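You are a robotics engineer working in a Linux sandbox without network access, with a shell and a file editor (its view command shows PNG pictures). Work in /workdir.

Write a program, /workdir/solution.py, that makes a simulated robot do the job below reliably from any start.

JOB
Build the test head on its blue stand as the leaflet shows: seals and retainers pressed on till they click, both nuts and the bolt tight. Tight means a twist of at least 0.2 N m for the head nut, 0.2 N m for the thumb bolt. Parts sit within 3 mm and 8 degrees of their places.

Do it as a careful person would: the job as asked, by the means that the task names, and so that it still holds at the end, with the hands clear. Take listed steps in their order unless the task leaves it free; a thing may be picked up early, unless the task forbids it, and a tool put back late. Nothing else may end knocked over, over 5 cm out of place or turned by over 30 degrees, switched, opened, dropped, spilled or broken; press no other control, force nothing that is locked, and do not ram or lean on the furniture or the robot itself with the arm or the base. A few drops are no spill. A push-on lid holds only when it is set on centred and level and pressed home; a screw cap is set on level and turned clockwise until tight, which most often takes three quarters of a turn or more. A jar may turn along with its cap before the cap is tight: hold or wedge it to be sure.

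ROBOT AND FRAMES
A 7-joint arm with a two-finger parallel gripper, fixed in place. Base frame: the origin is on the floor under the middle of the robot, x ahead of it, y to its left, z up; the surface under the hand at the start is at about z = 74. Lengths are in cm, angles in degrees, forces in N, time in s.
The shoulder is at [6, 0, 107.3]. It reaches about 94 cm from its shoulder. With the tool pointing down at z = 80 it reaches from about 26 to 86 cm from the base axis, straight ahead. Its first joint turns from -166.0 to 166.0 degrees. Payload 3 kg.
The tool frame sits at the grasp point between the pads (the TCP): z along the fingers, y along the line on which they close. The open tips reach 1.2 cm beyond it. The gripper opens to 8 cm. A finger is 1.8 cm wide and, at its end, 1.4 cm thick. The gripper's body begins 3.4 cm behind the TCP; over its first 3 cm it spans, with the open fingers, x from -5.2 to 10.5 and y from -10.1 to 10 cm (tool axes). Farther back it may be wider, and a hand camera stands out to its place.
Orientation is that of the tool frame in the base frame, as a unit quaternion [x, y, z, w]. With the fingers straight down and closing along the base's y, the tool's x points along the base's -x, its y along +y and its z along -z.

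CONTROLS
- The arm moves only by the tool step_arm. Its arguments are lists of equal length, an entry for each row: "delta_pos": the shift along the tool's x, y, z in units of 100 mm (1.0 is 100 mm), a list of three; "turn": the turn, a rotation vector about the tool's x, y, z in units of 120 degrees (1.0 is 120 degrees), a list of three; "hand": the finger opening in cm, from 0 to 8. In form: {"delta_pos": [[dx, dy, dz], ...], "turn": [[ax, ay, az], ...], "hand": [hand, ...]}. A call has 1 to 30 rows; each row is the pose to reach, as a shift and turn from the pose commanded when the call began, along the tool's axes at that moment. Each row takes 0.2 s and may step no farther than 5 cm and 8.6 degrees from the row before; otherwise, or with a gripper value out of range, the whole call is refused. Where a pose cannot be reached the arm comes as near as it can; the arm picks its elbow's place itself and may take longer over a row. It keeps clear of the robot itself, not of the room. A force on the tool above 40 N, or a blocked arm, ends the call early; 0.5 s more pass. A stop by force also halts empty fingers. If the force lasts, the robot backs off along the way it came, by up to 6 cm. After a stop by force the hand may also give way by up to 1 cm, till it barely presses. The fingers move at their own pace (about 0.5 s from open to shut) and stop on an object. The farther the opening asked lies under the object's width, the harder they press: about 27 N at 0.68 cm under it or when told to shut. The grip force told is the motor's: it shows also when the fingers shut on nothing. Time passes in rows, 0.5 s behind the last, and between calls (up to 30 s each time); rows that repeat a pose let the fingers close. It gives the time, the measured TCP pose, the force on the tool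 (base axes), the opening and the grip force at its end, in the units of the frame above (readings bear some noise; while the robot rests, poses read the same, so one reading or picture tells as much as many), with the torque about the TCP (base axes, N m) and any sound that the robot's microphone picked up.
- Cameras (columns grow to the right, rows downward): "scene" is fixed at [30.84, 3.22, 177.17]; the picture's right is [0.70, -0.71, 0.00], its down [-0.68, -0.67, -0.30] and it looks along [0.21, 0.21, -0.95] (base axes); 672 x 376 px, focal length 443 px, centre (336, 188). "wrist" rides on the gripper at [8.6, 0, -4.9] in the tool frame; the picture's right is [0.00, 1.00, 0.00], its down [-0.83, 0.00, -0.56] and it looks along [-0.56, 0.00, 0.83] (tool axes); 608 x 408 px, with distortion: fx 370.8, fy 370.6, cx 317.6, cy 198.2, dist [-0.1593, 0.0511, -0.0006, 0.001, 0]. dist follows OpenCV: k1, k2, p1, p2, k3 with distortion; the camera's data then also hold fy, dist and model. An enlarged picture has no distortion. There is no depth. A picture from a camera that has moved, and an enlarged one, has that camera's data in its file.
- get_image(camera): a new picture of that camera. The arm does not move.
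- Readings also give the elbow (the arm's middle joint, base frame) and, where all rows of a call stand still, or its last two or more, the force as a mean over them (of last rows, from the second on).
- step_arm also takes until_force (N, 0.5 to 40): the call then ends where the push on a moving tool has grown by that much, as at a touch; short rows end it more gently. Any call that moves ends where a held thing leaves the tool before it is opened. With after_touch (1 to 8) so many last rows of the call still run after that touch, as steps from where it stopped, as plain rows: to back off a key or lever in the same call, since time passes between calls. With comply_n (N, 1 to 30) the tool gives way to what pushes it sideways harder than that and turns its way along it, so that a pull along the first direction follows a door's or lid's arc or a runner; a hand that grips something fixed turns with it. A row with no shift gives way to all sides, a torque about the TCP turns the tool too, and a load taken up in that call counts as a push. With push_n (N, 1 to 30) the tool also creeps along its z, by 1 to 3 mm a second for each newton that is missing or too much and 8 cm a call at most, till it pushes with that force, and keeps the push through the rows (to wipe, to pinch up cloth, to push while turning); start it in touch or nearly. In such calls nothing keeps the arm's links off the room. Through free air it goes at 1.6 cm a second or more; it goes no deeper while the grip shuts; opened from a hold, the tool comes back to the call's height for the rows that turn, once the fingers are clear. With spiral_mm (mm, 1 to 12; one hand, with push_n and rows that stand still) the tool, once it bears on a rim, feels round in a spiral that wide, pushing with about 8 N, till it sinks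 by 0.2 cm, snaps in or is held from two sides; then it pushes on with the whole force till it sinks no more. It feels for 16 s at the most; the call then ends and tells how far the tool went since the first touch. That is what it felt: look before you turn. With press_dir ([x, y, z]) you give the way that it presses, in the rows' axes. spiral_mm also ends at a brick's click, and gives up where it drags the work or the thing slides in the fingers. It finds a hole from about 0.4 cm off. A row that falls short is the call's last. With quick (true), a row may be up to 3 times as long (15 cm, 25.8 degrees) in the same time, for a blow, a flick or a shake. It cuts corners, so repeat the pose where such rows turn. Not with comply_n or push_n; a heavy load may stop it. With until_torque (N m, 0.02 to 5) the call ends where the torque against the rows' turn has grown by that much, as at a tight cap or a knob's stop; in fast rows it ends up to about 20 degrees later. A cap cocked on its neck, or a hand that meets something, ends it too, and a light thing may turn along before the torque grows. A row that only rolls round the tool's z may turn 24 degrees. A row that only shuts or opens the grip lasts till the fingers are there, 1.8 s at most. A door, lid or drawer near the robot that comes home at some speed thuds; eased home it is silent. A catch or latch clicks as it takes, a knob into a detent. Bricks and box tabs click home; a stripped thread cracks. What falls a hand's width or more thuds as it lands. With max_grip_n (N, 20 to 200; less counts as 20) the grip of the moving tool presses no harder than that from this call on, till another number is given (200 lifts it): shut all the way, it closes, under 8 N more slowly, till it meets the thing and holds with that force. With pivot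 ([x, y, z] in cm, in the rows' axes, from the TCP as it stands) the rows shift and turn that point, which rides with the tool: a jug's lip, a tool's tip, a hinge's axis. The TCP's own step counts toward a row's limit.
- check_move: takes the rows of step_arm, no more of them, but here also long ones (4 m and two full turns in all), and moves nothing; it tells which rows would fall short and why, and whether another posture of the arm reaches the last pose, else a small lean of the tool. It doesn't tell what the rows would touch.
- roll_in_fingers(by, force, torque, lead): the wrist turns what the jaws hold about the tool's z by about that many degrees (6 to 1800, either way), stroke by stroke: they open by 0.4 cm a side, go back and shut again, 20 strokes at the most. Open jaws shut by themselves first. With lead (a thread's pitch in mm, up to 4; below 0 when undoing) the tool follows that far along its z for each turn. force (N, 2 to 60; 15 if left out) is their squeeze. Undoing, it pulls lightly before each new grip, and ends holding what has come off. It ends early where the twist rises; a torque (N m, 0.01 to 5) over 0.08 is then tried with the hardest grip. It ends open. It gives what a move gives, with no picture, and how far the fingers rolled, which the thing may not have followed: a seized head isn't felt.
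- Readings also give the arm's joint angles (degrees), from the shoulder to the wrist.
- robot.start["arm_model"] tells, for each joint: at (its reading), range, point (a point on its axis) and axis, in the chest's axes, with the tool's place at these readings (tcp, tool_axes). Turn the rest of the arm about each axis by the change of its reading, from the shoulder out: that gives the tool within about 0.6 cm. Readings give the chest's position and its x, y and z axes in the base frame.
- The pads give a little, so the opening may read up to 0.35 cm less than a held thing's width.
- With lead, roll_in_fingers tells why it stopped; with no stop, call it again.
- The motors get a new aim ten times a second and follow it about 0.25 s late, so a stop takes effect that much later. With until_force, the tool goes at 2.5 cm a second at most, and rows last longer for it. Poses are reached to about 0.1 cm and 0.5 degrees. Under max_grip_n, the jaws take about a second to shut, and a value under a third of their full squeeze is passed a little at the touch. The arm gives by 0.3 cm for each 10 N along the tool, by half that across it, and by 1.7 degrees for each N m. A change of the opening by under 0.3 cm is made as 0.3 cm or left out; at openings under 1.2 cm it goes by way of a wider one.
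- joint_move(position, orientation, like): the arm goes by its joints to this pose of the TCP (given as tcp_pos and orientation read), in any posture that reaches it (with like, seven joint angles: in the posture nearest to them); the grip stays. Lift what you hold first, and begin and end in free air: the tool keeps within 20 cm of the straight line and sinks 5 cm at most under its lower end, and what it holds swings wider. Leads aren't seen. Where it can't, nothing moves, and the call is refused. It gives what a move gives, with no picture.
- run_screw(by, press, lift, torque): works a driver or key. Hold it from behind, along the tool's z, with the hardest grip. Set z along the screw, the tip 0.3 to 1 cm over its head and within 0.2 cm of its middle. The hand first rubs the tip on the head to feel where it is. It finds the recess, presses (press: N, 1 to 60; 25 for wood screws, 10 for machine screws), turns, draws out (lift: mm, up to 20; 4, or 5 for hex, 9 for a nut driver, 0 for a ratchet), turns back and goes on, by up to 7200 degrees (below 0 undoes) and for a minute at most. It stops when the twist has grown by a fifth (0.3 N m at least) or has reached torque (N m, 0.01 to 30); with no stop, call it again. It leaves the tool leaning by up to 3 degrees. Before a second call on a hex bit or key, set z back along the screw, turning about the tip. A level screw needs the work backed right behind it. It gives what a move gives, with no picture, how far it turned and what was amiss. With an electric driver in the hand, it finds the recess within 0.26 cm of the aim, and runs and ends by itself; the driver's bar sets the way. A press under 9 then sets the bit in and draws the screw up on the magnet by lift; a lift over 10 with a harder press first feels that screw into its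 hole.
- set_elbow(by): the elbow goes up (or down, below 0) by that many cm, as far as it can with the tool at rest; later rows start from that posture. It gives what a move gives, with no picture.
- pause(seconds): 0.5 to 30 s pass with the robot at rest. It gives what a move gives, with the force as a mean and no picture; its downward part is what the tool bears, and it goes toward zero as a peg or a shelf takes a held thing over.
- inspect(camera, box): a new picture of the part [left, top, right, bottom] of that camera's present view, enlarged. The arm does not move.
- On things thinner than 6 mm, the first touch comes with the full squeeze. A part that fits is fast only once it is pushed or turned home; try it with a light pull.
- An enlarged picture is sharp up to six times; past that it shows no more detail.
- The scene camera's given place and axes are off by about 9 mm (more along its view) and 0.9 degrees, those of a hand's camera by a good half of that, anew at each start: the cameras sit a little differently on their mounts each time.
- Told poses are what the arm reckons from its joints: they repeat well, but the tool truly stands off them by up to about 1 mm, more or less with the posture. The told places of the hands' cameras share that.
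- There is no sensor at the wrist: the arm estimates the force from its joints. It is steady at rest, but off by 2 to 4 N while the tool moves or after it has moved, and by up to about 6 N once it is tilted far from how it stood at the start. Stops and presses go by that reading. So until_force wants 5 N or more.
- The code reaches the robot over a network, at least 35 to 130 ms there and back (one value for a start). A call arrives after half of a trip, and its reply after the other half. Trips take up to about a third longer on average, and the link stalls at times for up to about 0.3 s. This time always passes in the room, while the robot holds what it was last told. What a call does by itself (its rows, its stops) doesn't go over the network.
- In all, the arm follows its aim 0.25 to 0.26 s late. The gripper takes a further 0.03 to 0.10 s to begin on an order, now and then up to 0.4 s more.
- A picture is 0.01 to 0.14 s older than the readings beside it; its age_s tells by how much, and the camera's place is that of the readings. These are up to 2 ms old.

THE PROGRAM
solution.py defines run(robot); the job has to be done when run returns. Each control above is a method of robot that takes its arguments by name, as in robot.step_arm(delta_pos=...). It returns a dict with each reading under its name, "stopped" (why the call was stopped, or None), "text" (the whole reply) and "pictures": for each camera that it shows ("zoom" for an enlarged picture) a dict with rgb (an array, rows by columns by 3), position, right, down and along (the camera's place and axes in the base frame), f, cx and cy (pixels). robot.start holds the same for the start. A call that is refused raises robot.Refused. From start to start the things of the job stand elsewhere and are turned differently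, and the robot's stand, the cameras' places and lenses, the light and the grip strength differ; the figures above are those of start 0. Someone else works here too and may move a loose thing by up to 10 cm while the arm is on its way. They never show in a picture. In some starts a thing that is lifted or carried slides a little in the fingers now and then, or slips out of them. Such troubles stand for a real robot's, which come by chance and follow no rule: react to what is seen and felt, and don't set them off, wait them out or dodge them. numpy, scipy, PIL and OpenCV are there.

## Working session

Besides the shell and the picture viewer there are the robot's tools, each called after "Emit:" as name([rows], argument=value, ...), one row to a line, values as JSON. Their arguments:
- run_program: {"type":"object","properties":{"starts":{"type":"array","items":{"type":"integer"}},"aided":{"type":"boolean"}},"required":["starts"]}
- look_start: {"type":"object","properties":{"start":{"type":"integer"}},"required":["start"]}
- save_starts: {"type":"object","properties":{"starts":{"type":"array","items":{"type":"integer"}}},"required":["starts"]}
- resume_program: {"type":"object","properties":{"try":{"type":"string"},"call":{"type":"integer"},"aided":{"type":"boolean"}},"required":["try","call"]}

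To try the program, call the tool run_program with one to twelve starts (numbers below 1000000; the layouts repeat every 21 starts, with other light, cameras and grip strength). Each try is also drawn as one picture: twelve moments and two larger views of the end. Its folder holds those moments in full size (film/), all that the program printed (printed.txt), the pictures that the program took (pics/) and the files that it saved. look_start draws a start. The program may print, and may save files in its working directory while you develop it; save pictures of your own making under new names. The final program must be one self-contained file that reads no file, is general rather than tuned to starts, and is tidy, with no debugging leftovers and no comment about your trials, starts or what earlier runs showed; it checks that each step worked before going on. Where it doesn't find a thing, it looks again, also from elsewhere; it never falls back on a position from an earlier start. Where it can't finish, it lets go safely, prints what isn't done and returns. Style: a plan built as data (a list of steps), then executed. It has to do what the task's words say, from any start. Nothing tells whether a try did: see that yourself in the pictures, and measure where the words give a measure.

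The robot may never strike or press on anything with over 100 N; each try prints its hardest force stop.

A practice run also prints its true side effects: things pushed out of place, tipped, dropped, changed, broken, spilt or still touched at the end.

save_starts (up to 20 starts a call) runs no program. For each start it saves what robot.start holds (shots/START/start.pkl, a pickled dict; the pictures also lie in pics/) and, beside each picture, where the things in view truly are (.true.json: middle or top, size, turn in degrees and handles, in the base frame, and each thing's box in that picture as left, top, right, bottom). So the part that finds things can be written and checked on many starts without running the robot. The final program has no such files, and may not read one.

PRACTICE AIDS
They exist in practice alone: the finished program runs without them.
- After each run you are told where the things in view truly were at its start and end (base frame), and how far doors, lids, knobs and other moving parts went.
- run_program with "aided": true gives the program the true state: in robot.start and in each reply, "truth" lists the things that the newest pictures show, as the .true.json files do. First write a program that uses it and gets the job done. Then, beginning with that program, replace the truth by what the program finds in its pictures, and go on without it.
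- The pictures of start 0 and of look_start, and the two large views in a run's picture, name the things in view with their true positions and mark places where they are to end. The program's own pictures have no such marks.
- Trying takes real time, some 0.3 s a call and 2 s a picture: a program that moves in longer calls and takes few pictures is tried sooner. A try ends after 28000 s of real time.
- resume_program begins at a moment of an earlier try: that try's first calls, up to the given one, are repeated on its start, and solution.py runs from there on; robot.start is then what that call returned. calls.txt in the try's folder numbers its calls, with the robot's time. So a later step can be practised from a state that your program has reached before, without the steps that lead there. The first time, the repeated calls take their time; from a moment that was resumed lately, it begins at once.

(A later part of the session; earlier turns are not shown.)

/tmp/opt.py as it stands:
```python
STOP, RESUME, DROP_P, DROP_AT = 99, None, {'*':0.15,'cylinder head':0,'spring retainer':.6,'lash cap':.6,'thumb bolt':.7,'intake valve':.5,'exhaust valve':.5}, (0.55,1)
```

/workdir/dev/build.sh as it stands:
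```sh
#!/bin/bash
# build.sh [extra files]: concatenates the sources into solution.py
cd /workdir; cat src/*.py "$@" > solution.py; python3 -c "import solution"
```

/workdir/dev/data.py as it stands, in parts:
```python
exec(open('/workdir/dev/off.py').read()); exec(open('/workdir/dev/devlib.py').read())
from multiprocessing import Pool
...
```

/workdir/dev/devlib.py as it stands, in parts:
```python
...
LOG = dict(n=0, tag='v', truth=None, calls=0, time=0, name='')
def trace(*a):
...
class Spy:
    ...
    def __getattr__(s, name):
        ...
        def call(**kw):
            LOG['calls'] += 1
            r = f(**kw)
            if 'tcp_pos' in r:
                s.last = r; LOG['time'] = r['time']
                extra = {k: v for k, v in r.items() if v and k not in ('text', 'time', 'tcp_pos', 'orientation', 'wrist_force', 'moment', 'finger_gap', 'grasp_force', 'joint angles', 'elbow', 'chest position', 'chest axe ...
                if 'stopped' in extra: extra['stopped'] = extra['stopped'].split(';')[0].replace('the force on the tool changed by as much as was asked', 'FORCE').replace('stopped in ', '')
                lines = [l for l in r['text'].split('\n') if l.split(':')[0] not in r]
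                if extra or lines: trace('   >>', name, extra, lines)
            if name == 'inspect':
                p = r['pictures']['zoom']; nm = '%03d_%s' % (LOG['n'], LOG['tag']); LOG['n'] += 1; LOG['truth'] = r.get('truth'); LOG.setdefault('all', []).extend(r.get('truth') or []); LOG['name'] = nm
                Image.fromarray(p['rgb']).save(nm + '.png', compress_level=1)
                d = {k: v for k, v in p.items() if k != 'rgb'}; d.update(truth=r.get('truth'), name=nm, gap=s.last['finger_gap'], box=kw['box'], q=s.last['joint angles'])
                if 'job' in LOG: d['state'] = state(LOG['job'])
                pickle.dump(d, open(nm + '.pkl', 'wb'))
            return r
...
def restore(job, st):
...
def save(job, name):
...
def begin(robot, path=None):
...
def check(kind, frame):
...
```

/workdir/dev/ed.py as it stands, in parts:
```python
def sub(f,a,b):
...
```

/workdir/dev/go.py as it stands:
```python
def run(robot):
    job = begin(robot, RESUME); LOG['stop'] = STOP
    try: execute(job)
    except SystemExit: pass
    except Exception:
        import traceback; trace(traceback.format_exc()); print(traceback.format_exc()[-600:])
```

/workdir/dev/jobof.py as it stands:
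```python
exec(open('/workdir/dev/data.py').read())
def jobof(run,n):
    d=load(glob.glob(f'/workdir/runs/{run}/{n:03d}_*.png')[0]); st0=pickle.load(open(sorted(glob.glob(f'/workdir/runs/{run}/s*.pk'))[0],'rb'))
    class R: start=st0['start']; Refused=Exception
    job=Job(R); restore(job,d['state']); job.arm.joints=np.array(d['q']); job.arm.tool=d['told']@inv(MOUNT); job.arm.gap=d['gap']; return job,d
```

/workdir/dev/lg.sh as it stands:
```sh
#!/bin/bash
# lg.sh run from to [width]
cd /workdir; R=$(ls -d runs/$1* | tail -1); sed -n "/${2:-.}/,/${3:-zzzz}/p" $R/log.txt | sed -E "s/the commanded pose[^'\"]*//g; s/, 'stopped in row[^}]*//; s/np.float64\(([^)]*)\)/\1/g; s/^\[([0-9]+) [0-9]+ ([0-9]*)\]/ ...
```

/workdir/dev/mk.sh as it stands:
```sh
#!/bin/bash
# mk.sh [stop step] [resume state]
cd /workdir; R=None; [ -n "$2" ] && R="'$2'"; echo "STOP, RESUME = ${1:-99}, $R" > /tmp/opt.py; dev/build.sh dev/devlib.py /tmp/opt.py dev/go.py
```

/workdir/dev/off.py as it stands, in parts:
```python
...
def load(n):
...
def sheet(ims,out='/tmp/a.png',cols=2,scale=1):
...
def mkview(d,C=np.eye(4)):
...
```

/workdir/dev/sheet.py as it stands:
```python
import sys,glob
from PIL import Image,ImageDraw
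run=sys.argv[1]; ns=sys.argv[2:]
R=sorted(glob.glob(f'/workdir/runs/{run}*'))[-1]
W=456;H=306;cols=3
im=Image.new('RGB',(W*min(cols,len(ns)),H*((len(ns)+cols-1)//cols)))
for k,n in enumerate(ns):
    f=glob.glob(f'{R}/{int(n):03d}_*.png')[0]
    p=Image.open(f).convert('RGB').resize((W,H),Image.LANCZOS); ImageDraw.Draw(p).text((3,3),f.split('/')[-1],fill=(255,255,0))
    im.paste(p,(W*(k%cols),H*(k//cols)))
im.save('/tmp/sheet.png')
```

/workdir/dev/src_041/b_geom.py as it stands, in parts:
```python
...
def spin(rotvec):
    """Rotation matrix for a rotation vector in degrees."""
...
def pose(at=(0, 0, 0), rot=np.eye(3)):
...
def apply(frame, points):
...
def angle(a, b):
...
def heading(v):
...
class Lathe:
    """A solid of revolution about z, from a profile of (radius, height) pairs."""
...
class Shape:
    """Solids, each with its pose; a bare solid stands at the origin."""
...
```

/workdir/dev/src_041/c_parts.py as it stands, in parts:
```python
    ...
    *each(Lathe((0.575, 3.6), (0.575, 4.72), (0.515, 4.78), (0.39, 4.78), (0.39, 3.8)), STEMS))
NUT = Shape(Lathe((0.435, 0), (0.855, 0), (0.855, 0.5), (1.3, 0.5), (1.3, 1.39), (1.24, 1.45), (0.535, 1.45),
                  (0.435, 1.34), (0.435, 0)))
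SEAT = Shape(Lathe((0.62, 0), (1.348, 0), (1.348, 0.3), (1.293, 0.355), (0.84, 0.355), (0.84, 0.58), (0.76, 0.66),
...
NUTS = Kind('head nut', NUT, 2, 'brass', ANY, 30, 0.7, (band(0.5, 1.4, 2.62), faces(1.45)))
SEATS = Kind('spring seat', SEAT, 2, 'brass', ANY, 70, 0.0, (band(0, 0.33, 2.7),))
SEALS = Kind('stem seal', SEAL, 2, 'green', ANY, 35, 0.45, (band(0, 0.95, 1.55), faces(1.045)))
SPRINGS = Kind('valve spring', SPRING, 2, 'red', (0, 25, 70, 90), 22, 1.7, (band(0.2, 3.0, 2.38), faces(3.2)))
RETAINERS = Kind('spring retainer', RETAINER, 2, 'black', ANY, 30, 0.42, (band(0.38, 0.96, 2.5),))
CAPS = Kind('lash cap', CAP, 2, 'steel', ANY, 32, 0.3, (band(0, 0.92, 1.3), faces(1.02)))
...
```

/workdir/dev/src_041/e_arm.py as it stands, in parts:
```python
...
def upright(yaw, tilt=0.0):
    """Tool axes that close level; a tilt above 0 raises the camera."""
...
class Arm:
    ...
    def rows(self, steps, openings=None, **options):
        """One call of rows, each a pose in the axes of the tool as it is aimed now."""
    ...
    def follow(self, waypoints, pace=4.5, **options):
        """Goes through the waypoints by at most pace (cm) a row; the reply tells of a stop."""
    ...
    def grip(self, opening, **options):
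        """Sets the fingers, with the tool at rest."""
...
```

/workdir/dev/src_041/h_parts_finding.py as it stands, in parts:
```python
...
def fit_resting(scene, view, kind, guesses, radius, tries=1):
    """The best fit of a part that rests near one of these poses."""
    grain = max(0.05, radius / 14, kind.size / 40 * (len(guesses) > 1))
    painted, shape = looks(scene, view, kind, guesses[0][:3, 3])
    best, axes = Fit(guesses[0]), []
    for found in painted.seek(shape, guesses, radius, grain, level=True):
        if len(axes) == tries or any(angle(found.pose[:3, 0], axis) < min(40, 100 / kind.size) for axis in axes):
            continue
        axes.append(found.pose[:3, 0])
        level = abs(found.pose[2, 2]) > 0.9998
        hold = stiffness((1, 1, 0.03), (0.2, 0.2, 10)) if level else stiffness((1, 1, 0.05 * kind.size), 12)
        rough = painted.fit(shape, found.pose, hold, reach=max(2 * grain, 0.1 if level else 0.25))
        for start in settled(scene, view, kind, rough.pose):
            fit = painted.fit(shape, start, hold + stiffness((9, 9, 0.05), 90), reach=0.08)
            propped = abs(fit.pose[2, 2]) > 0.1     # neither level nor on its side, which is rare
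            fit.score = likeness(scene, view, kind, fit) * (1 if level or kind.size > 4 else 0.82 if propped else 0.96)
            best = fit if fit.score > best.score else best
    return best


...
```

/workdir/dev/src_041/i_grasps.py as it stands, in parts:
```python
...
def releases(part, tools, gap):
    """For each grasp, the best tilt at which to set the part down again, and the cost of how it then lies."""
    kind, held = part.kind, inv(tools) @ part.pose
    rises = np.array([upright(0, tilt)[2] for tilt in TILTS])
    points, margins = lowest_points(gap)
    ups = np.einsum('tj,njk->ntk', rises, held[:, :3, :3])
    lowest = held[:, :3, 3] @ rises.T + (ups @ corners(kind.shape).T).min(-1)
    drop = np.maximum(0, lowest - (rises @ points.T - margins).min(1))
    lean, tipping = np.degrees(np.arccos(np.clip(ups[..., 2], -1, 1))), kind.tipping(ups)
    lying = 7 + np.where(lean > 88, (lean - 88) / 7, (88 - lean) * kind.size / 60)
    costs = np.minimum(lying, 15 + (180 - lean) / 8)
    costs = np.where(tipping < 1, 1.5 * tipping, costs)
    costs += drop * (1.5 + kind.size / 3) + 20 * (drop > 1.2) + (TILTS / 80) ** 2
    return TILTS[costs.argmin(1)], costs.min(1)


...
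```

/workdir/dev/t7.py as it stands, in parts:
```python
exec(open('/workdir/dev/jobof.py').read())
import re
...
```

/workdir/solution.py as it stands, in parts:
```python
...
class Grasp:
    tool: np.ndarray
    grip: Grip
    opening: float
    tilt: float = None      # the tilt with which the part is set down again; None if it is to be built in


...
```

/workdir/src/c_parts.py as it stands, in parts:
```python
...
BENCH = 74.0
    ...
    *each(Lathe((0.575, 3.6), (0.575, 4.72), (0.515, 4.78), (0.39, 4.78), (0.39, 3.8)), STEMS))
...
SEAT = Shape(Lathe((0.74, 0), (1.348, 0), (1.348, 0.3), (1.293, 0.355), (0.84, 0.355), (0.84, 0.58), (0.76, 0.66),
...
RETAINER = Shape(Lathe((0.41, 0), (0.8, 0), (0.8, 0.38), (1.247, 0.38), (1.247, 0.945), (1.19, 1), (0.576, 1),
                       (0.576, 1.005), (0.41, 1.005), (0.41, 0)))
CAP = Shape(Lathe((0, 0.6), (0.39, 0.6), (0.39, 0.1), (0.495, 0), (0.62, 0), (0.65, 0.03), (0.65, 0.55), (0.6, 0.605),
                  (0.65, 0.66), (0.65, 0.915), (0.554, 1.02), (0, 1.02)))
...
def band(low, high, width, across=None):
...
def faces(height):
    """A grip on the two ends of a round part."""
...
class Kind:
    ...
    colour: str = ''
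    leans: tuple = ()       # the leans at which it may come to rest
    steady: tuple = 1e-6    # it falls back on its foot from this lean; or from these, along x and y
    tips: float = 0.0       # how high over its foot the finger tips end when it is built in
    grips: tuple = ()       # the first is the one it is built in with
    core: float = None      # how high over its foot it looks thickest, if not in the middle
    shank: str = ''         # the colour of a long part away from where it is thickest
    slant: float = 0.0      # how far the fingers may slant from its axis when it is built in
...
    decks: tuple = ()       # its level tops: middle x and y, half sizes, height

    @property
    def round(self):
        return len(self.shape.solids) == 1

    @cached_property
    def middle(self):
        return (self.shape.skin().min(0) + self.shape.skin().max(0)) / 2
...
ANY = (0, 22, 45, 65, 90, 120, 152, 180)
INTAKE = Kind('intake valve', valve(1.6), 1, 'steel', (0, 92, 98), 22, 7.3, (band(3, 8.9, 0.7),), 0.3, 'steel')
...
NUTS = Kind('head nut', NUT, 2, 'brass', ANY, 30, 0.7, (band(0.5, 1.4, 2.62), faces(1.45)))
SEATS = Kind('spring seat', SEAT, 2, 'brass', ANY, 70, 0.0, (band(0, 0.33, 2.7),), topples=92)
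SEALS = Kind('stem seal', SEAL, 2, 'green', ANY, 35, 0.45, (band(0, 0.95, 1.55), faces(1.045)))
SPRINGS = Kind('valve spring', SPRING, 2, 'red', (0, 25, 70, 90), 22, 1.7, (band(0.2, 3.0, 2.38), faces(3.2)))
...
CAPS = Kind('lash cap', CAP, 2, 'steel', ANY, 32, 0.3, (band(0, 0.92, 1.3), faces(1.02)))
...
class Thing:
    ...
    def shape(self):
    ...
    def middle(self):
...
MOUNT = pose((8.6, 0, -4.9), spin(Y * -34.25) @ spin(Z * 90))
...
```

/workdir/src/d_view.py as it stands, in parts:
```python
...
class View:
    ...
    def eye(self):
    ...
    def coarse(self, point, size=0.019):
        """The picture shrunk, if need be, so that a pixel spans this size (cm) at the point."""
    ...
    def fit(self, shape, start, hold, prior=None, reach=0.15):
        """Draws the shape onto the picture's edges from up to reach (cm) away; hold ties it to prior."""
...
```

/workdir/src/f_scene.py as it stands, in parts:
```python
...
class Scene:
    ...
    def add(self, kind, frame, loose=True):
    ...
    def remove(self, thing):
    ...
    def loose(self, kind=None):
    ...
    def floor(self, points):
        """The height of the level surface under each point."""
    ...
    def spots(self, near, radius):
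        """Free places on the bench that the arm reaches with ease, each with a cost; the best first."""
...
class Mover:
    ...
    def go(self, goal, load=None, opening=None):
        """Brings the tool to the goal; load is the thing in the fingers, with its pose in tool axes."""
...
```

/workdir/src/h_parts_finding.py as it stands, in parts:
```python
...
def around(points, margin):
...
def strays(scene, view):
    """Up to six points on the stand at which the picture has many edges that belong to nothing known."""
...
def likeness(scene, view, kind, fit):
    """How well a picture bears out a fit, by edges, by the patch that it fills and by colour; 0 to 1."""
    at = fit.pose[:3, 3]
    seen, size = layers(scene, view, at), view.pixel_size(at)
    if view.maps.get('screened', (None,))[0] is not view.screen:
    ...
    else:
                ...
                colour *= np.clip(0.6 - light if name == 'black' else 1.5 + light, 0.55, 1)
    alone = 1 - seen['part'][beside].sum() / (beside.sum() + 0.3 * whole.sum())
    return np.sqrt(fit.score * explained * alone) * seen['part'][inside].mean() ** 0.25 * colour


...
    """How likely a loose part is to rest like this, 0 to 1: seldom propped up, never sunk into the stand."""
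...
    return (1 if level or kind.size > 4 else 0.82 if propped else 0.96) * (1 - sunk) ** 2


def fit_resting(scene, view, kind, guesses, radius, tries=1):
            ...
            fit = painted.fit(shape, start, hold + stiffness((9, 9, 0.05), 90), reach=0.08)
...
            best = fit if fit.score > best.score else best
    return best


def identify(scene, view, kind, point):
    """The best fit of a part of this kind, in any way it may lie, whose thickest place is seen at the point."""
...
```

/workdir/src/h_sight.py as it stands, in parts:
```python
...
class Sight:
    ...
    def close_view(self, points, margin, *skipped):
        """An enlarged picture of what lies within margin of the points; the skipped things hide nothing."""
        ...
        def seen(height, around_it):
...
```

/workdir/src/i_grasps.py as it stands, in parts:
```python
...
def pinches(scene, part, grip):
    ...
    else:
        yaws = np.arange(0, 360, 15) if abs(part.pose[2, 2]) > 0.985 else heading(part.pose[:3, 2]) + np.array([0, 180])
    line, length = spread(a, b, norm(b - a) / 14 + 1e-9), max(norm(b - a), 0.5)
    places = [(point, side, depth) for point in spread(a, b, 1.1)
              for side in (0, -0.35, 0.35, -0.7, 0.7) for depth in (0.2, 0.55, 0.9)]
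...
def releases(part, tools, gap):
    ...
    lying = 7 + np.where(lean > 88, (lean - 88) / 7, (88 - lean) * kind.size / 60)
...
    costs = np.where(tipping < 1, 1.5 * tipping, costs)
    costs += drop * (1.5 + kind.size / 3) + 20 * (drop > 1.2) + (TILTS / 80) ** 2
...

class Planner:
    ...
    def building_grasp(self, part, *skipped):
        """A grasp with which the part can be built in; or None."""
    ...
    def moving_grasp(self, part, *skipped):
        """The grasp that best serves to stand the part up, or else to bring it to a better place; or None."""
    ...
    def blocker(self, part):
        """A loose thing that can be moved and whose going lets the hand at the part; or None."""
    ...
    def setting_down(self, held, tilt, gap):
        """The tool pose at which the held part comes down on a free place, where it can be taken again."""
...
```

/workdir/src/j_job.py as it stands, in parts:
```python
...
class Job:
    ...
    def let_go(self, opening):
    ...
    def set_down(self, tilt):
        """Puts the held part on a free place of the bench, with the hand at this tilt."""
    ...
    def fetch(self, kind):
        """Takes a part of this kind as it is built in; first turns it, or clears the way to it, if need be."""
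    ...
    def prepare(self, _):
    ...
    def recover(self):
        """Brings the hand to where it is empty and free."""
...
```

View /tmp/a.png

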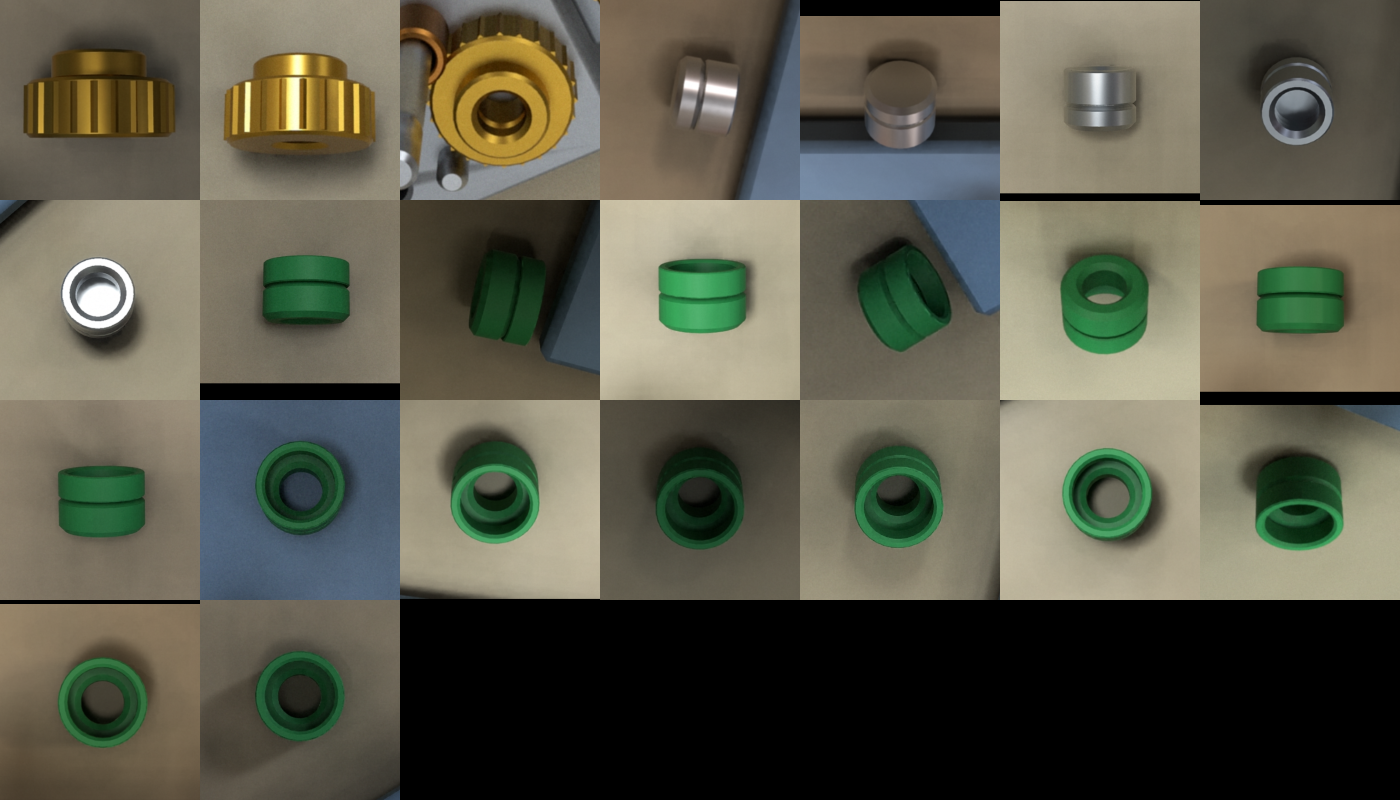

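```bash
cd /workdir; python3 - <<'EOF'
exec(open('/workdir/dev/ed.py').read())
sub('c', """NUT = Shape(Lathe((0.435, 0), (0.855, 0), (0.855, 0.5), (1.3, 0.5), (1.3, 1.39), (1.24, 1.45), (0.535, 1.45),
                  (0.435, 1.34), (0.435, 0)))""", """NUT = Shape(Lathe((0.56, 0), (0.855, 0), (0.855, 0.5), (1.3, 0.5), (1.3, 1.39), (1.24, 1.45), (0.535, 1.45),
                  (0.435, 1.34), (0.435, 0.12), (0.56, 0)))""")
sub('c', """    decks: tuple = ()       # its level tops""", """    topples: float = 180    # it falls over on its top from this lean
    decks: tuple = ()       # its level tops""")
sub('c', "(band(0, 0.33, 2.7),))", "(band(0, 0.33, 2.7),), topples=92)")
sub('c', "(band(0.38, 0.96, 2.5),))", "(band(0.38, 0.96, 2.5),), topples=100)")
sub('i', """    costs = np.minimum(lying, 15 + (180 - lean) / 8)
""", """    costs = np.minimum(lying + 8 * (lean > kind.topples), 15 + (180 - lean) / 8)
""")
sub('h_parts_finding.py', """    alone = 1 - seen['part'][beside].sum() / (beside.sum() + 0.3 * whole.sum())
    return np.sqrt(fit.score * explained * alone) * seen['part'][inside].mean() ** 0.25 * colour
""", """    alone = 1 - seen['part'][beside].sum() / (beside.sum() + 0.3 * whole.sum())
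    return np.sqrt(fit.score * explained * alone) * seen['part'][inside].mean() ** 0.25 * colour


def plausibility(scene, kind, frame):
    \"\"\"How likely a loose part is to rest like this, 0 to 1: seldom propped up, never sunk into the stand.\"\"\"
    skin, rise = apply(frame, kind.shape.skin()[::5]), abs(frame[2, 2])
    sunk = (skin[:, 2] < scene.floor(skin) - 0.6).mean()
    return (1 if rise > 0.9998 or kind.size > 4 else 0.82 if rise > 0.1 else 0.96) * (1 - sunk) ** 2
""")
sub('h_parts_finding.py', """            propped = abs(fit.pose[2, 2]) > 0.1     # neither level nor on its side, which is rare
            fit.score = likeness(scene, view, kind, fit) * (1 if level or kind.size > 4 else 0.82 if propped else 0.96)
""", """            fit.score = likeness(scene, view, kind, fit) * plausibility(scene, kind, fit.pose, level)
""")
sub('h_parts_finding.py', """def plausibility(scene, kind, frame):""", """def plausibility(scene, kind, frame, level):""")
sub('h_parts_finding.py', """    skin, rise = apply(frame, kind.shape.skin()[::5]), abs(frame[2, 2])
""", """    skin, propped = apply(frame, kind.shape.skin()[::5]), abs(frame[2, 2]) > 0.1
""")
sub('h_parts_finding.py', "(1 if rise > 0.9998 or kind.size > 4 else 0.82 if rise > 0.1 else 0.96)", "(1 if level or kind.size > 4 else 0.82 if propped else 0.96)")
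EOF
cat > /tmp/f.py <<'EOF'
exec(open('/workdir/dev/jobof.py').read())
job,d=jobof('041_start81',174); sc=job.scene
p=min(sc.loose(SEATS),key=lambda p:norm(p.middle[:2]-(38,28)))
for kind,h in ((SEATS,.66),(RETAINERS,1.0)):
  for lean in (180,90):
    sc.remove(p); p=sc.add(kind,pose((38,28,BENCH+(h if lean==180 else 1.3)),spin(X*lean)))
    g=job.planner.moving_grasp(p); held=replace(p,pose=inv(g.tool)@p.pose); job.arm.tool=g.tool
    T=job.planner.setting_down(held,g.tilt,g.grip.width+1.6); th=Thing(p.kind,T@held.pose)
    print(kind.name,lean,'tilt %.0f>%.0f lean>%.0f drop %.2f'%(np.degrees(np.arcsin(g.tool[2,0])),g.tilt,th.lean,th.skin[:,2].min()-BENCH))
    for t in (-30,-36,-42,-48,-54):
        T=job.planner.setting_down(held,t,g.grip.width+1.6); th=Thing(p.kind,T@held.pose); print('    ',t,'%.0f %.2f'%(th.lean,th.skin[:,2].min()-BENCH),end='')
    print()
# the valve on the plate
job,d=jobof('041_start66',80); sc=job.scene; v=mkview(d,d['state']['C']); v.screen=v.hand
for q in sc.loose(INTAKE): sc.remove(q)
t=[t for t in d['truth'] if 'intake' in t['name']][0]; print(t)
pts=strays(sc,v); print(np.round(pts,1))
for pt in list(pts[:3])+[np.array([64.76,9.02,75])]:
    f=identify(sc,v.coarse(pt),INTAKE,pt); print('%.2f'%f.score,apply(f.pose,INTAKE.middle)-t['centre'],angle(f.pose[:3,2],Z))
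EOF
OMP_NUM_THREADS=1 python3 /tmp/f.py
```

```text
spring seat 180 tilt -30>60 lean>90 drop 1.08
     -30 180 0.00     -36 174 0.60     -42 168 1.69     -48 162 2.76     -54 156 3.83
spring seat 90 tilt 42>-18 lean>30 drop 0.00
     -30 18 0.36     -36 12 1.17     -42 6 2.46     -48 0 3.73     -54 6 4.71
spring retainer 180 tilt 48>-36 lean>96 drop 0.63
     -30 102 0.00     -36 96 0.63     -42 90 1.88     -48 84 3.06     -54 78 4.22
spring retainer 90 tilt 48>-24 lean>18 drop 0.00
     -30 12 0.11     -36 6 0.86     -42 0 2.10     -48 6 3.16     -54 12 4.21
{'name': 'bright intake valve', 'centre': [61.2, 6.2, 78.1], 'size': [3.2, 3.2, 9.0], 'yaw': 173.0, 'tilt': 101, 'foot_top_z': [75.4, 80.8]}
[[59.3  4.7 78.1]
 [60.3  5.6 78.1]
 [58.1  4.2 78.1]
 [64.4  8.5 74.5]
 [62.4  7.3 76.1]
 [58.1  2.9 78.1]]
0.36 [-0.09 -0.07  0.11] 102.5843462836237
0.23 [-2.01  0.58  4.03] 0.06994197167637192
0.35 [-0.15 -0.02  0.18] 101.80758030727975
0.16 [2.36 2.4  0.4 ] 0.06473219462207855
```

```bash
cd /workdir; cat > dev/flip.py <<'EOF'
def run(robot):
    job = begin(robot, None); arm = job.arm
    try:
        job.prepare(None)
        for kind in (SEATS, RETAINERS):
            for k in range(3):
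                LOG['tag'] = kind.name.split()[-1]; trace('===== fetch', kind.name, k); c0 = LOG['calls']
                try:
                    job.fetch(kind)
                    job.sight.close_view(around(arm.tool[:3, 3], 2), 1); print(kind.name, k, 'taken after', LOG['calls'] - c0, check(kind, arm.tool @ job.held.pose))
                    if k == 2: job.set_down(0); continue
                    spot = job.scene.spots(arm.tool[:3, 3], 5)[0][0]
                    tool = pose(spot + Z * 14, upright(heading(spot) + 180, 0)); job.mover.go(tool, job.held)
                    arm.follow([pose(spot + Z * 14, upright(heading(spot) + 180, 50)), pose(spot + Z * 9, upright(heading(spot) + 180, 80))])
                    arm.follow([pose(spot + Z * 7, upright(heading(spot) + 180, 92))])
                    part = job.let_go(6); job.scene.remove(part); job.sight.hint = part.middle; arm.rows([np.eye(4)] * 5)
                    arm.follow([pose(spot + Z * 14, upright(heading(spot) + 180, 50)), pose(spot + Z * 18, upright(heading(spot) + 180, 0))])
                    for other in job.scene.loose(kind): other.failures = 9
                except Trouble as t:
                    print(kind.name, k, t); trace('TROUBLE', t); job.recover()
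                if LOG['time'] > 1500: return
    except Exception:
        import traceback; print(traceback.format_exc()[-600:])
EOF
python3 - <<'EOF'
s=open('/workdir/dev/devlib.py').read()
s=s.replace("            LOG['calls'] += 1\n","            LOG['calls'] += 1\n            if LOG['time'] > 2500: print('DEV TIME CAP'); raise SystemExit\n")
open('/workdir/dev/devlib.py','w').write(s)
EOF
dev/build.sh dev/devlib.py dev/flip.py
```

```text
(no output)
```

Emit:
run_program(starts=[45,56,60], aided=true)

```text
start 45: the program ran to its end; ended at 746 s after 392 calls; force stops 0; side effects: none; picture: runs/044_start45/film.png
truly, at the start (base frame, cm): bright intake valve middle [46.4, 30.5, 78.5], turned 100.0 degrees; black exhaust valve middle [71.6, 2.1, 78.5], turned -20.0 degrees; cylinder head middle [49.9, 21.1, 76.4], turned -155.0 degrees; spring seat middle [48.0, -21.0, 75.8], turned -90.0 degrees; valve spring middle [63.3, -45.4, 75.2], turned 3.0 degrees; lash cap middle [77.3, 11.8, 74.5], turned 139.0 degrees; spring seat middle [54.0, -21.0, 75.8], turned -90.0 degrees; valve spring middle [52.2, -49.2, 75.6], turned 57.0 degrees; lash cap middle [53.4, 12.2, 74.5], turned -84.0 degrees; rocker carrier middle [79.5, -30.6, 77.7], turned 50.0 degrees; spring retainer middle [40.0, -14.2, 74.5], turned 42.0 degrees; head nut middle [64.0, 33.2, 74.7], turned 13.0 degrees; stem seal middle [68.4, -4.3, 74.5], turned 176.0 degrees; spring retainer middle [40.5, -34.7, 74.5], turned 39.0 degrees; head nut middle [43.1, 36.9, 74.7], turned 128.0 degrees; thumb bolt middle [45.8, -5.8, 74.9], turned -68.0 degrees
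truly, at the end (base frame, cm): bright intake valve middle [46.4, 30.5, 78.5], turned 100.0 degrees; black exhaust valve middle [71.6, 2.1, 78.5], turned -20.0 degrees; cylinder head middle [49.9, 21.1, 76.4], turned -155.0 degrees; spring seat middle [67.0, 19.1, 74.3], turned -44.0 degrees; valve spring middle [63.3, -45.4, 75.2], turned 3.0 degrees; spring seat middle [78.8, 14.9, 74.3], turned -155.0 degrees; valve spring middle [52.2, -49.2, 75.6], turned 57.0 degrees; rocker carrier middle [79.5, -30.6, 77.7], turned 50.0 degrees; spring retainer middle [48.8, 9.0, 74.5], turned 0.0 degrees; head nut middle [64.0, 33.2, 74.7], turned 13.0 degrees; spring retainer middle [55.0, 34.1, 74.5], turned -32.0 degrees; head nut middle [43.1, 36.9, 74.7], turned 128.0 degrees; thumb bolt middle [45.8, -5.8, 74.9], turned -68.0 degrees
spring seat 0 taken after 11 | err [ 0.05 -0.07 -0.01] t0
spring seat 1 taken after 15 | err [-0.01 -0.09  0.  ] t0
spring seat 2 taken after 117 | err [ 0.   -0.06  0.02] t0
spring retainer 0 taken after 10 | err [-0.01 -0.    0.  ] t1
spring retainer 1 taken after 95 | err [ 0.01  0.01 -0.02] t0
spring retainer 2 taken after 41 | err [-0.05 -0.04 -0.01] t0

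start 56: the program ran to its end; ended at 610 s after 345 calls; force stops 0; side effects: none; picture: runs/044_start56/film.png
truly, at the start (base frame, cm): bright intake valve middle [27.2, 83.1, 78.5], turned -90.0 degrees; black exhaust valve middle [12.4, 71.3, 78.5], turned 84.0 degrees; cylinder head middle [15.9, 58.3, 76.4], turned -141.0 degrees; spring seat middle [36.3, 30.5, 75.8], turned -38.0 degrees; valve spring middle [59.9, 34.5, 76.4], turned -86.0 degrees; lash cap middle [23.2, 68.5, 74.5], turned -35.0 degrees; spring seat middle [40.0, 35.2, 75.8], turned -38.0 degrees; valve spring middle [41.8, 57.2, 75.6], turned -74.0 degrees; lash cap middle [23.8, 52.8, 74.5], turned 46.0 degrees; rocker carrier middle [69.9, 46.7, 77.7], turned 69.0 degrees; stem seal middle [45.9, 38.4, 75.3], turned 40.0 degrees; spring retainer middle [49.1, 33.5, 75.3], turned -57.0 degrees; head nut middle [33.8, 65.4, 74.7], turned -90.0 degrees; stem seal middle [30.5, 48.0, 74.5], turned -52.0 degrees; spring retainer middle [70.9, 26.2, 74.5], turned -36.0 degrees; head nut middle [4.1, 62.2, 74.7], turned 122.0 degrees
truly, at the end (base frame, cm): bright intake valve middle [27.2, 83.1, 78.5], turned -90.0 degrees; black exhaust valve middle [12.4, 71.3, 78.5], turned 84.0 degrees; cylinder head middle [15.9, 58.3, 76.4], turned -141.0 degrees; spring seat middle [36.3, 30.5, 75.8], turned -38.0 degrees; valve spring middle [59.9, 34.5, 76.4], turned -86.0 degrees; spring seat middle [62.9, 13.0, 74.3], turned 154.0 degrees; valve spring middle [41.8, 57.2, 75.6], turned -74.0 degrees; rocker carrier middle [69.9, 46.7, 77.7], turned 69.0 degrees; spring retainer middle [88.2, 28.5, 75.2], turned -144.0 degrees; head nut middle [33.8, 65.4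, 74.7], turned -90.0 degrees; spring retainer middle [70.7, 10.5, 74.5], turned 98.0 degrees; head nut middle [4.1, 62.2, 74.7], turned 122.0 degrees; thumb bolt middle [31.8, 36.7, 74.9], turned 127.0 degrees; kitting board middle [48.3, 31.2, 76.9], turned -38.0 degrees
spring seat 0 taken after 10 | err [ 0.09  0.1  -0.  ] t0
spring seat 1 taken after 53 | err [-0.01 -0.01 -0.06] t0
spring seat 2 taken after 15 | err [ 0.13  0.11 -0.07] t0
spring retainer 0 taken after 10 | err [ 0.01  0.05 -0.07] t2
spring retainer 1 taken after 121 | err [ 0.02  0.05 -0.02] t0
spring retainer 2 the fingers did not close on the spring retainer as meant

start 60: the program ran to its end; ended at 522 s after 294 calls; force stops 0; side effects: none; picture: runs/044_start60/film.png
truly, at the start (base frame, cm): bright intake valve middle [54.9, 50.8, 78.5], turned 9.0 degrees; black exhaust valve middle [27.7, 51.2, 78.5], turned -72.0 degrees; cylinder head middle [9.1, 82.3, 76.4], turned 24.0 degrees; spring seat middle [48.8, 26.2, 75.8], turned -45.0 degrees; valve spring middle [58.2, 24.8, 76.4], turned 172.0 degrees; lash cap middle [34.1, 40.3, 74.5], turned -130.0 degrees; spring seat middle [53.0, 30.4, 75.8], turned -45.0 degrees; valve spring middle [48.8, 37.5, 75.6], turned -134.0 degrees; lash cap middle [65.6, 43.1, 74.5], turned 55.0 degrees; rocker carrier middle [77.4, 9.6, 77.7], turned -167.0 degrees; stem seal middle [75.4, 33.3, 74.5], turned -162.0 degrees; spring retainer middle [68.1, 30.1, 75.3], turned 48.0 degrees; head nut middle [21.8, 70.2, 74.7], turned 85.0 degrees; stem seal middle [45.1, 19.5, 74.5], turned -92.0 degrees; spring retainer middle [62.1, 22.2, 75.3], turned 34.0 degrees; head nut middle [17.5, 58.6, 74.7], turned 46.0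 degrees
truly, at the end (base frame, cm): bright intake valve middle [54.9, 50.8, 78.5], turned 9.0 degrees; black exhaust valve middle [27.7, 51.2, 78.5], turned -72.0 degrees; cylinder head middle [9.1, 82.3, 76.4], turned 24.0 degrees; spring seat middle [37.9, 31.0, 74.3], turned 4.0 degrees; valve spring middle [58.2, 24.8, 76.4], turned 172.0 degrees; lash cap middle [34.1, 40.3, 74.5], turned -130.0 degrees; spring seat middle [53.0, 30.4, 75.8], turned -45.0 degrees; valve spring middle [49.1, 37.6, 75.6], turned -130.0 degrees; rocker carrier middle [77.4, 9.6, 77.7], turned -167.0 degrees; stem seal middle [75.4, 33.3, 74.5], turned -162.0 degrees; spring retainer middle [26.9, 60.1, 74.5], turned -15.0 degrees; head nut middle [21.8, 70.2, 74.7], turned 85.0 degrees; stem seal middle [45.1, 19.5, 74.5], turned -92.0 degrees; spring retainer middle [62.1, 22.2, 75.3], turned 34.0 degrees; head nut middle [17.5, 58.6, 74.7], turned 46.0 degrees; thumb bolt middle [66.2, 4.3, 74.9], turned -82.0 degrees
spring seat 0 taken after 11 | err [ 0.13 -0.09  0.02] t0
spring seat 1 taken after 95 | err [ 0.15 -0.03  0.  ] t0
spring seat 2 taken after 17 | err [ 0.18 -0.1  -0.02] t0
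spring retainer 0 taken after 10 | err [ 0.14 -0.08 -0.02] t0
spring retainer 1 it slipped in the fingers
spring retainer 2 taken after 49 | err [ 0.13 -0.02 -0.01] t0
```

```bash
cd /workdir; cp solution.py /tmp/flip_build.py; python3 dev/strip.py; for r in 45 56 60; do echo "--- $r"; dev/lg.sh 044_start$r "fetch spring seat 1" zzz 110 | grep 'measure\|=====\|set down\|TROUBLE\|missed\|at grasp\|blocker' | sed -E 's/\| err \[[^]]*\]//; s/\[[^]]*\]//g; s/spring //; s/measure/m/; s/at grasp +/G /; s/set down/S/' | awk '{$1="";printf "%s;",$0} END{print ""}' | tr -s ' '; done
```

```text
2317 lines
--- 45
 046 ===== fetch seat 1; 050 m seat .72 lean 0 t0; 051 m seat .68 lean 0 t0; 051 G tilt 0 None; 052 ===== fetch seat 2; 056 m seat .70 lean 0 t0; 056 blocker None; 058 m seat .64 lean 0 t0; 060 m seat .63 lean 0 t0; 060 blocker None; 062 m seat .76 lean 0 t0; 062 blocker None; 064 m seat .70 lean 0 t0; 065 m seat .63 lean 0 t0; 065 blocker None; 109 m seat .81 lean 0 t0; 110 m seat .72 lean 0 t0; 110 G tilt 0 None; 111 S seat lean 0; 111 ===== fetch retainer 0; 113 m retainer .72 lean 0 t0; 114 m retainer .67 lean 0 t0; 114 G tilt 0 None; 115 ===== fetch retainer 1; 156 m retainer .70 lean 0 t0; 157 m retainer .64 lean 0 t0; 157 G tilt 0 None; 158 ===== fetch retainer 2; 164 m retainer .65 lean 0 t0; 165 m retainer .62 lean 0 t0; 165 G tilt 18 -18; 165 S retainer lean 0; 167 m retainer .67 lean 0 t0; 168 m retainer .00 lean 0 t0; 168 missed retainer; 172 m retainer .67 lean 0 t0; 173 m retainer .61 lean 0 t0; 173 G tilt 0 None; 174 S retainer lean 0;
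--- 56
 049 ===== fetch seat 1; 053 m seat .63 lean 180; 054 m seat .50 lean 180; 054 G tilt 30 60; 054 S seat lean 91; 056 m seat .54 lean 91 t90; 058 m seat .58 lean 91 t90; 058 G tilt 30 -24; 058 S seat lean 37; 060 m seat .80 lean 0 t0; 063 m seat .72 lean 0 t0; 063 G tilt 0 None; 064 ===== fetch seat 2; 068 m seat .75 lean 0 t0; 069 m seat .67 lean 0 t0; 069 G tilt 0 None; 070 S seat lean 0; 070 ===== fetch retainer 0; 072 m retainer .79 lean 0 t0; 073 m retainer .69 lean 0 t0; 073 G tilt 0 None; 074 ===== fetch retainer 1; 079 m retainer .56 lean 90 t90; 079 blocker None; 081 m retainer .56 lean 90 t90; 081 blocker None; 083 m retainer .56 lean 90 t90; 083 blocker None; 085 m retainer .58 lean 90 t90; 085 blocker None; 144 m retainer .66 lean 0 t0; 145 m retainer .60 lean 0 t0; 145 G tilt 0 None; 146 ===== fetch retainer 2; 151 m retainer .51 lean 180 t180; 154 m retainer .49 lean 180 t180; 154 G tilt 48 -36; 154 S retainer lean 96; 156 m retainer .58 lean 1 t0; 157 m retainer .60 lean 1 t0; 157 G tilt 0 None; 157 missed retainer; 157 TROUBLE the fingers did not close on the retainer as meant;
--- 60
 045 ===== fetch seat 1; 049 m seat .68 lean 180 t180; 052 m seat .52 lean 180 t180; 052 G tilt 6 6; 052 S seat lean 180; 054 m seat .70 lean 180; 056 G tilt 30 60; 056 S seat lean 90; 058 m seat .26 lean 94 t180; 058 missed seat; 061 m seat .68 lean 180 t180; 062 m seat .52 lean 180 t180; 062 G tilt 30 60; 062 S seat lean 91; 064 m seat .53 lean 91 t90; 066 m seat .60 lean 91 t90; 066 G tilt 30 -24; 066 S seat lean 37; 068 m seat .81 lean 0 t0; 069 m seat .77 lean 0 t0; 069 G tilt 0 None; 070 ===== fetch seat 2; 074 m seat .76 lean 0 t0; 077 m seat .70 lean 0 t0; 077 G tilt 0 None; 078 S seat lean 0; 078 ===== fetch retainer 0; 080 m retainer .84 lean 0 t0; 081 m retainer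 .76 lean 0 t0; 081 G tilt 0 None; 082 ===== fetch retainer 1; 087 m retainer .45 lean 91 t90; 090 m retainer .43 lean 92 t90; 090 G tilt 25 -30; 090 TROUBLE it slipped in the fingers; 090 ===== fetch retainer 2; 095 m retainer .45 lean 90 t90; 098 m retainer .43 lean 92 t90; 098 G tilt 31 -36; 098 S retainer lean 86; 100 m retainer .55 lean 90 t90; 101 m retainer .56 lean 90 t90; 101 G tilt 48 -30; 101 S retainer lean 12; 103 m retainer .82 lean 0 t0; 104 m retainer .76 lean 0 t0; 104 G tilt 0 None; 105 S retainer lean 0;
```

```bash
cd /workdir; python3 dev/sheet.py 044_start45 55 57 58; cp /tmp/sheet.png /tmp/s1.png; python3 dev/sheet.py 044_start56 78 79 157; python3 -c "
from PIL import Image
a=Image.open('/tmp/s1.png');b=Image.open('/tmp/sheet.png');c=Image.new('RGB',(a.width,a.height*2));c.paste(a,(0,0));c.paste(b,(0,a.height));c.save('/tmp/sheet.png')"
```

```text
(no output)
```

View /tmp/sheet.png

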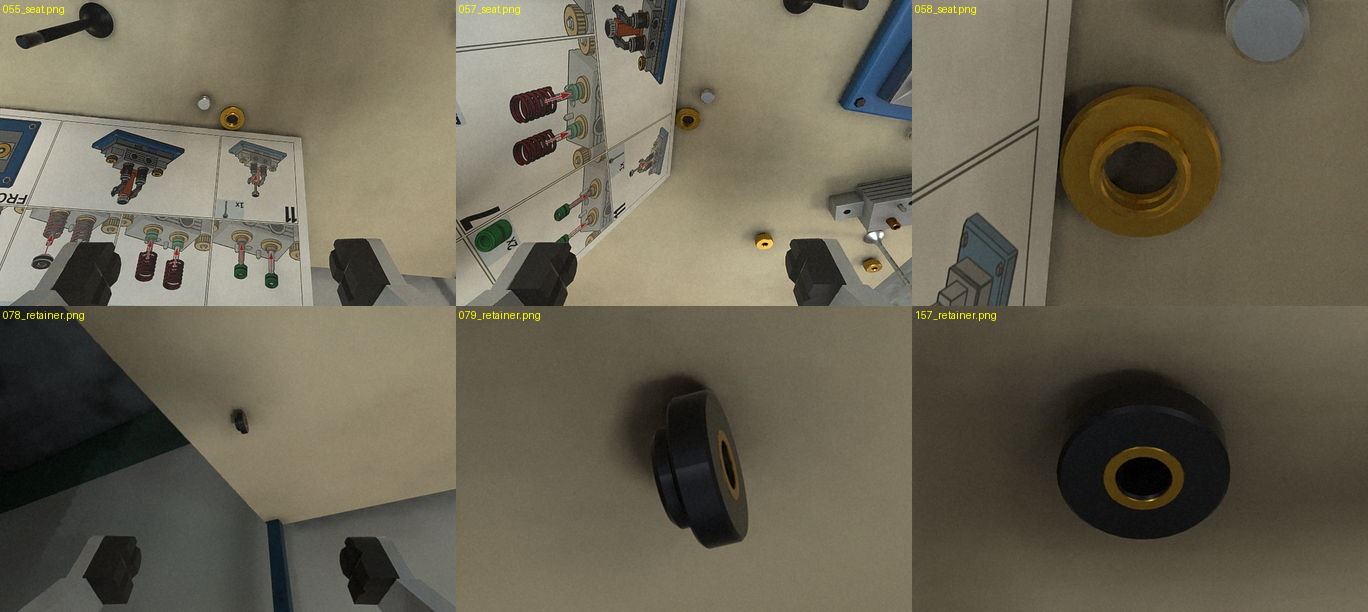

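```bash
cd /workdir; python3 - <<'EOF'
exec(open('/workdir/dev/ed.py').read())
sub('c', "(band(0, 0.33, 2.7),), topples=92)", "(band(0, 0.33, 2.7), faces(0.66)), topples=92)")
sub('c', "RETAINERS = Kind('spring retainer', RETAINER, 2, 'black', ANY, 30, 0.42, (band(0.38, 0.96, 2.5),), topples=100)", "RETAINERS = Kind('spring retainer', RETAINER, 2, 'black', ANY, 30, 0.42, (band(0.38, 0.96, 2.5), faces(1)), topples=100)")
EOF
cat > /tmp/f.py <<'EOF'
exec(open('/workdir/dev/jobof.py').read())
def jobof(run,n):
    d=load(glob.glob(f'/workdir/runs/{run}/{n:03d}_*.png')[0]); st0=pickle.load(open('/workdir/runs/040_start45/s01.pk','rb'))
    class R: start=st0['start']; Refused=Exception
    job=Job(R); restore(job,d['state']); job.arm.joints=np.array(d['q']); job.arm.tool=d['told']@inv(MOUNT); job.arm.gap=d['gap']; return job,d
job,d=jobof('044_start56',80); p=max(job.scene.loose(RETAINERS),key=lambda p:norm(p.middle[:2])); g=job.planner.moving_grasp(p); print(p.middle,p.lean,g and (g.grip.width,g.tilt,np.degrees(np.arcsin(g.tool[2,0]))))
job,d=jobof('044_start45',59); p=max(job.scene.loose(SEATS),key=lambda p:norm(p.middle[:2])); sc=job.scene
print(apply(inv(sc.leaflet.pose),p.middle),[(q.kind.name,apply(inv(sc.leaflet.pose),q.middle)) for q in sc.loose() if norm(q.middle-p.middle)<12])
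c=min(sc.loose(CAPS),key=lambda q:norm(q.middle-p.middle)); print(bool(job.planner.moving_grasp(p,c)),bool(job.planner.moving_grasp(c)),bool(job.planner.moving_grasp(c,p)))
EOF
OMP_NUM_THREADS=1 python3 /tmp/f.py; dev/mk.sh
```

```text
[88.14 28.51 75.25] 89.90081465952528 (1, np.int64(0), np.float64(-29.999999999999996))
[-13.05  -1.71   0.35] [('lash cap', array([-10.08,  -3.44,   0.51])), ('spring seat', array([-13.05,  -1.71,   0.35]))]
True True True
```

```bash
cd /workdir; cat >> /tmp/f.py <<'EOF'
for n in (57,59,61,63,66):
    job,d=jobof('044_start45',n); sc=job.scene; p=max(job.scene.loose(SEATS),key=lambda p:norm(p.middle[:2])); b=job.planner.blocker(p)
    print(n,apply(inv(sc.leaflet.pose),p.middle),bool(job.planner.building_grasp(p)),bool(job.planner.moving_grasp(p)),b and b.kind.name,[(q.kind.name,round(q.score,2),apply(inv(sc.leaflet.pose),q.middle)) for q in sc.loose() if 0<norm(q.middle-p.middle)<19])
EOF
OMP_NUM_THREADS=1 python3 /tmp/f.py | tail -5;  dev/lg.sh 044_start45 "fetch spring seat 2" "fetch spring ret" 140 | head -20
```

```text
57 [-13.05  -1.71   0.33] False False None [('exhaust valve', np.float64(0.61), array([-0.72, -9.63,  4.51])), ('lash cap', np.float64(0.67), array([-10.08,  -3.44,   0.51]))]
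59 [-13.05  -1.71   0.35] False True lash cap [('exhaust valve', np.float64(0.61), array([-0.72, -9.63,  4.51])), ('lash cap', np.float64(0.67), array([-10.08,  -3.44,   0.51]))]
61 [-13.07  -1.69   0.32] False False None [('exhaust valve', np.float64(0.61), array([-0.72, -9.63,  4.51])), ('lash cap', np.float64(0.67), array([-10.08,  -3.44,   0.51]))]
63 [-13.05  -1.71   0.34] False False None [('exhaust valve', np.float64(0.61), array([-0.72, -9.63,  4.51])), ('lash cap', np.float64(0.67), array([-10.08,  -3.44,   0.51]))]
66 [-13.06  -1.67   0.33] False False None [('exhaust valve', np.float64(0.61), array([-0.72, -9.63,  4.51])), ('lash cap', np.float64(0.67), array([-10.08,  -3.44,   0.51]))]
101 052 ===== fetch spring seat 2
106 054 tell [77.95 14.93] seat .75/0
109 056 measure spring seat .70 [.01 -.03 -.02] lean 0 | err [-.03 -.16 .03] t0
109 056 blocker None
112 058 measure spring seat .64 [-.01 -. .03] lean 0 | err [-.04 -.16 .05] t0
113 059 tell [46.1 26.29] seat .00/0 nut .01/104
115 060 measure spring seat .63 [.02 .02 -.03] lean 0 | err [-.02 -.14 .02] t0
115 060 blocker None
117 061 board .62 .75 [.03 -.4 -.05]
118 062 measure spring seat .76 [-.02 -.02 .02] lean 0 | err [-.04 -.16 .04] t0
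118 062 blocker None
121 064 measure spring seat .70 [.01 .02 .01] lean 0 | err [-.03 -.14 .05] t0
123 065 measure spring seat .63 [.03 -. -.01] lean 0 | err [. -.14 .03] t0
123 065 blocker None
146 076 tell [79.59 -30.4] carrier .61/0
147 077 tell [63.58 -46.18] spring .68/87
149 079 tell [48.21 -5.74] retainer .20/94 cap .30/75 valve .11/84 valve .27/86 bolt .14/79 seat .16/99
153 082 tell [49.6 -5.78] retainer .19/56 cap .28/0 valve .19/85 valve .28/85 bolt .12/85 seat .17/119
170 090 tell [41.92 -5.85] retainer .30/91 cap .27/90 valve .40/94 valve .37/93 bolt .63/84 seat .16/0
210 108 board .52 .79 [.01 .03 -.22]
```

```bash
cd /workdir; python3 - <<'EOF'
exec(open('/workdir/dev/ed.py').read())
sub('i', """    else:
        yaws = np.arange(0, 360, 15) if abs(part.pose[2, 2]) > 0.985 else heading(part.pose[:3, 2]) + np.array([0, 180])
""", """    elif abs(part.pose[2, 2]) > 0.985:
        yaws = np.arange(0, 360, 15) + 4 * part.failures    # each new try weighs other directions
    else:
        yaws = heading(part.pose[:3, 2]) + np.array([0, 180])
""")
EOF
dev/mk.sh
```

```text
(no output)
```

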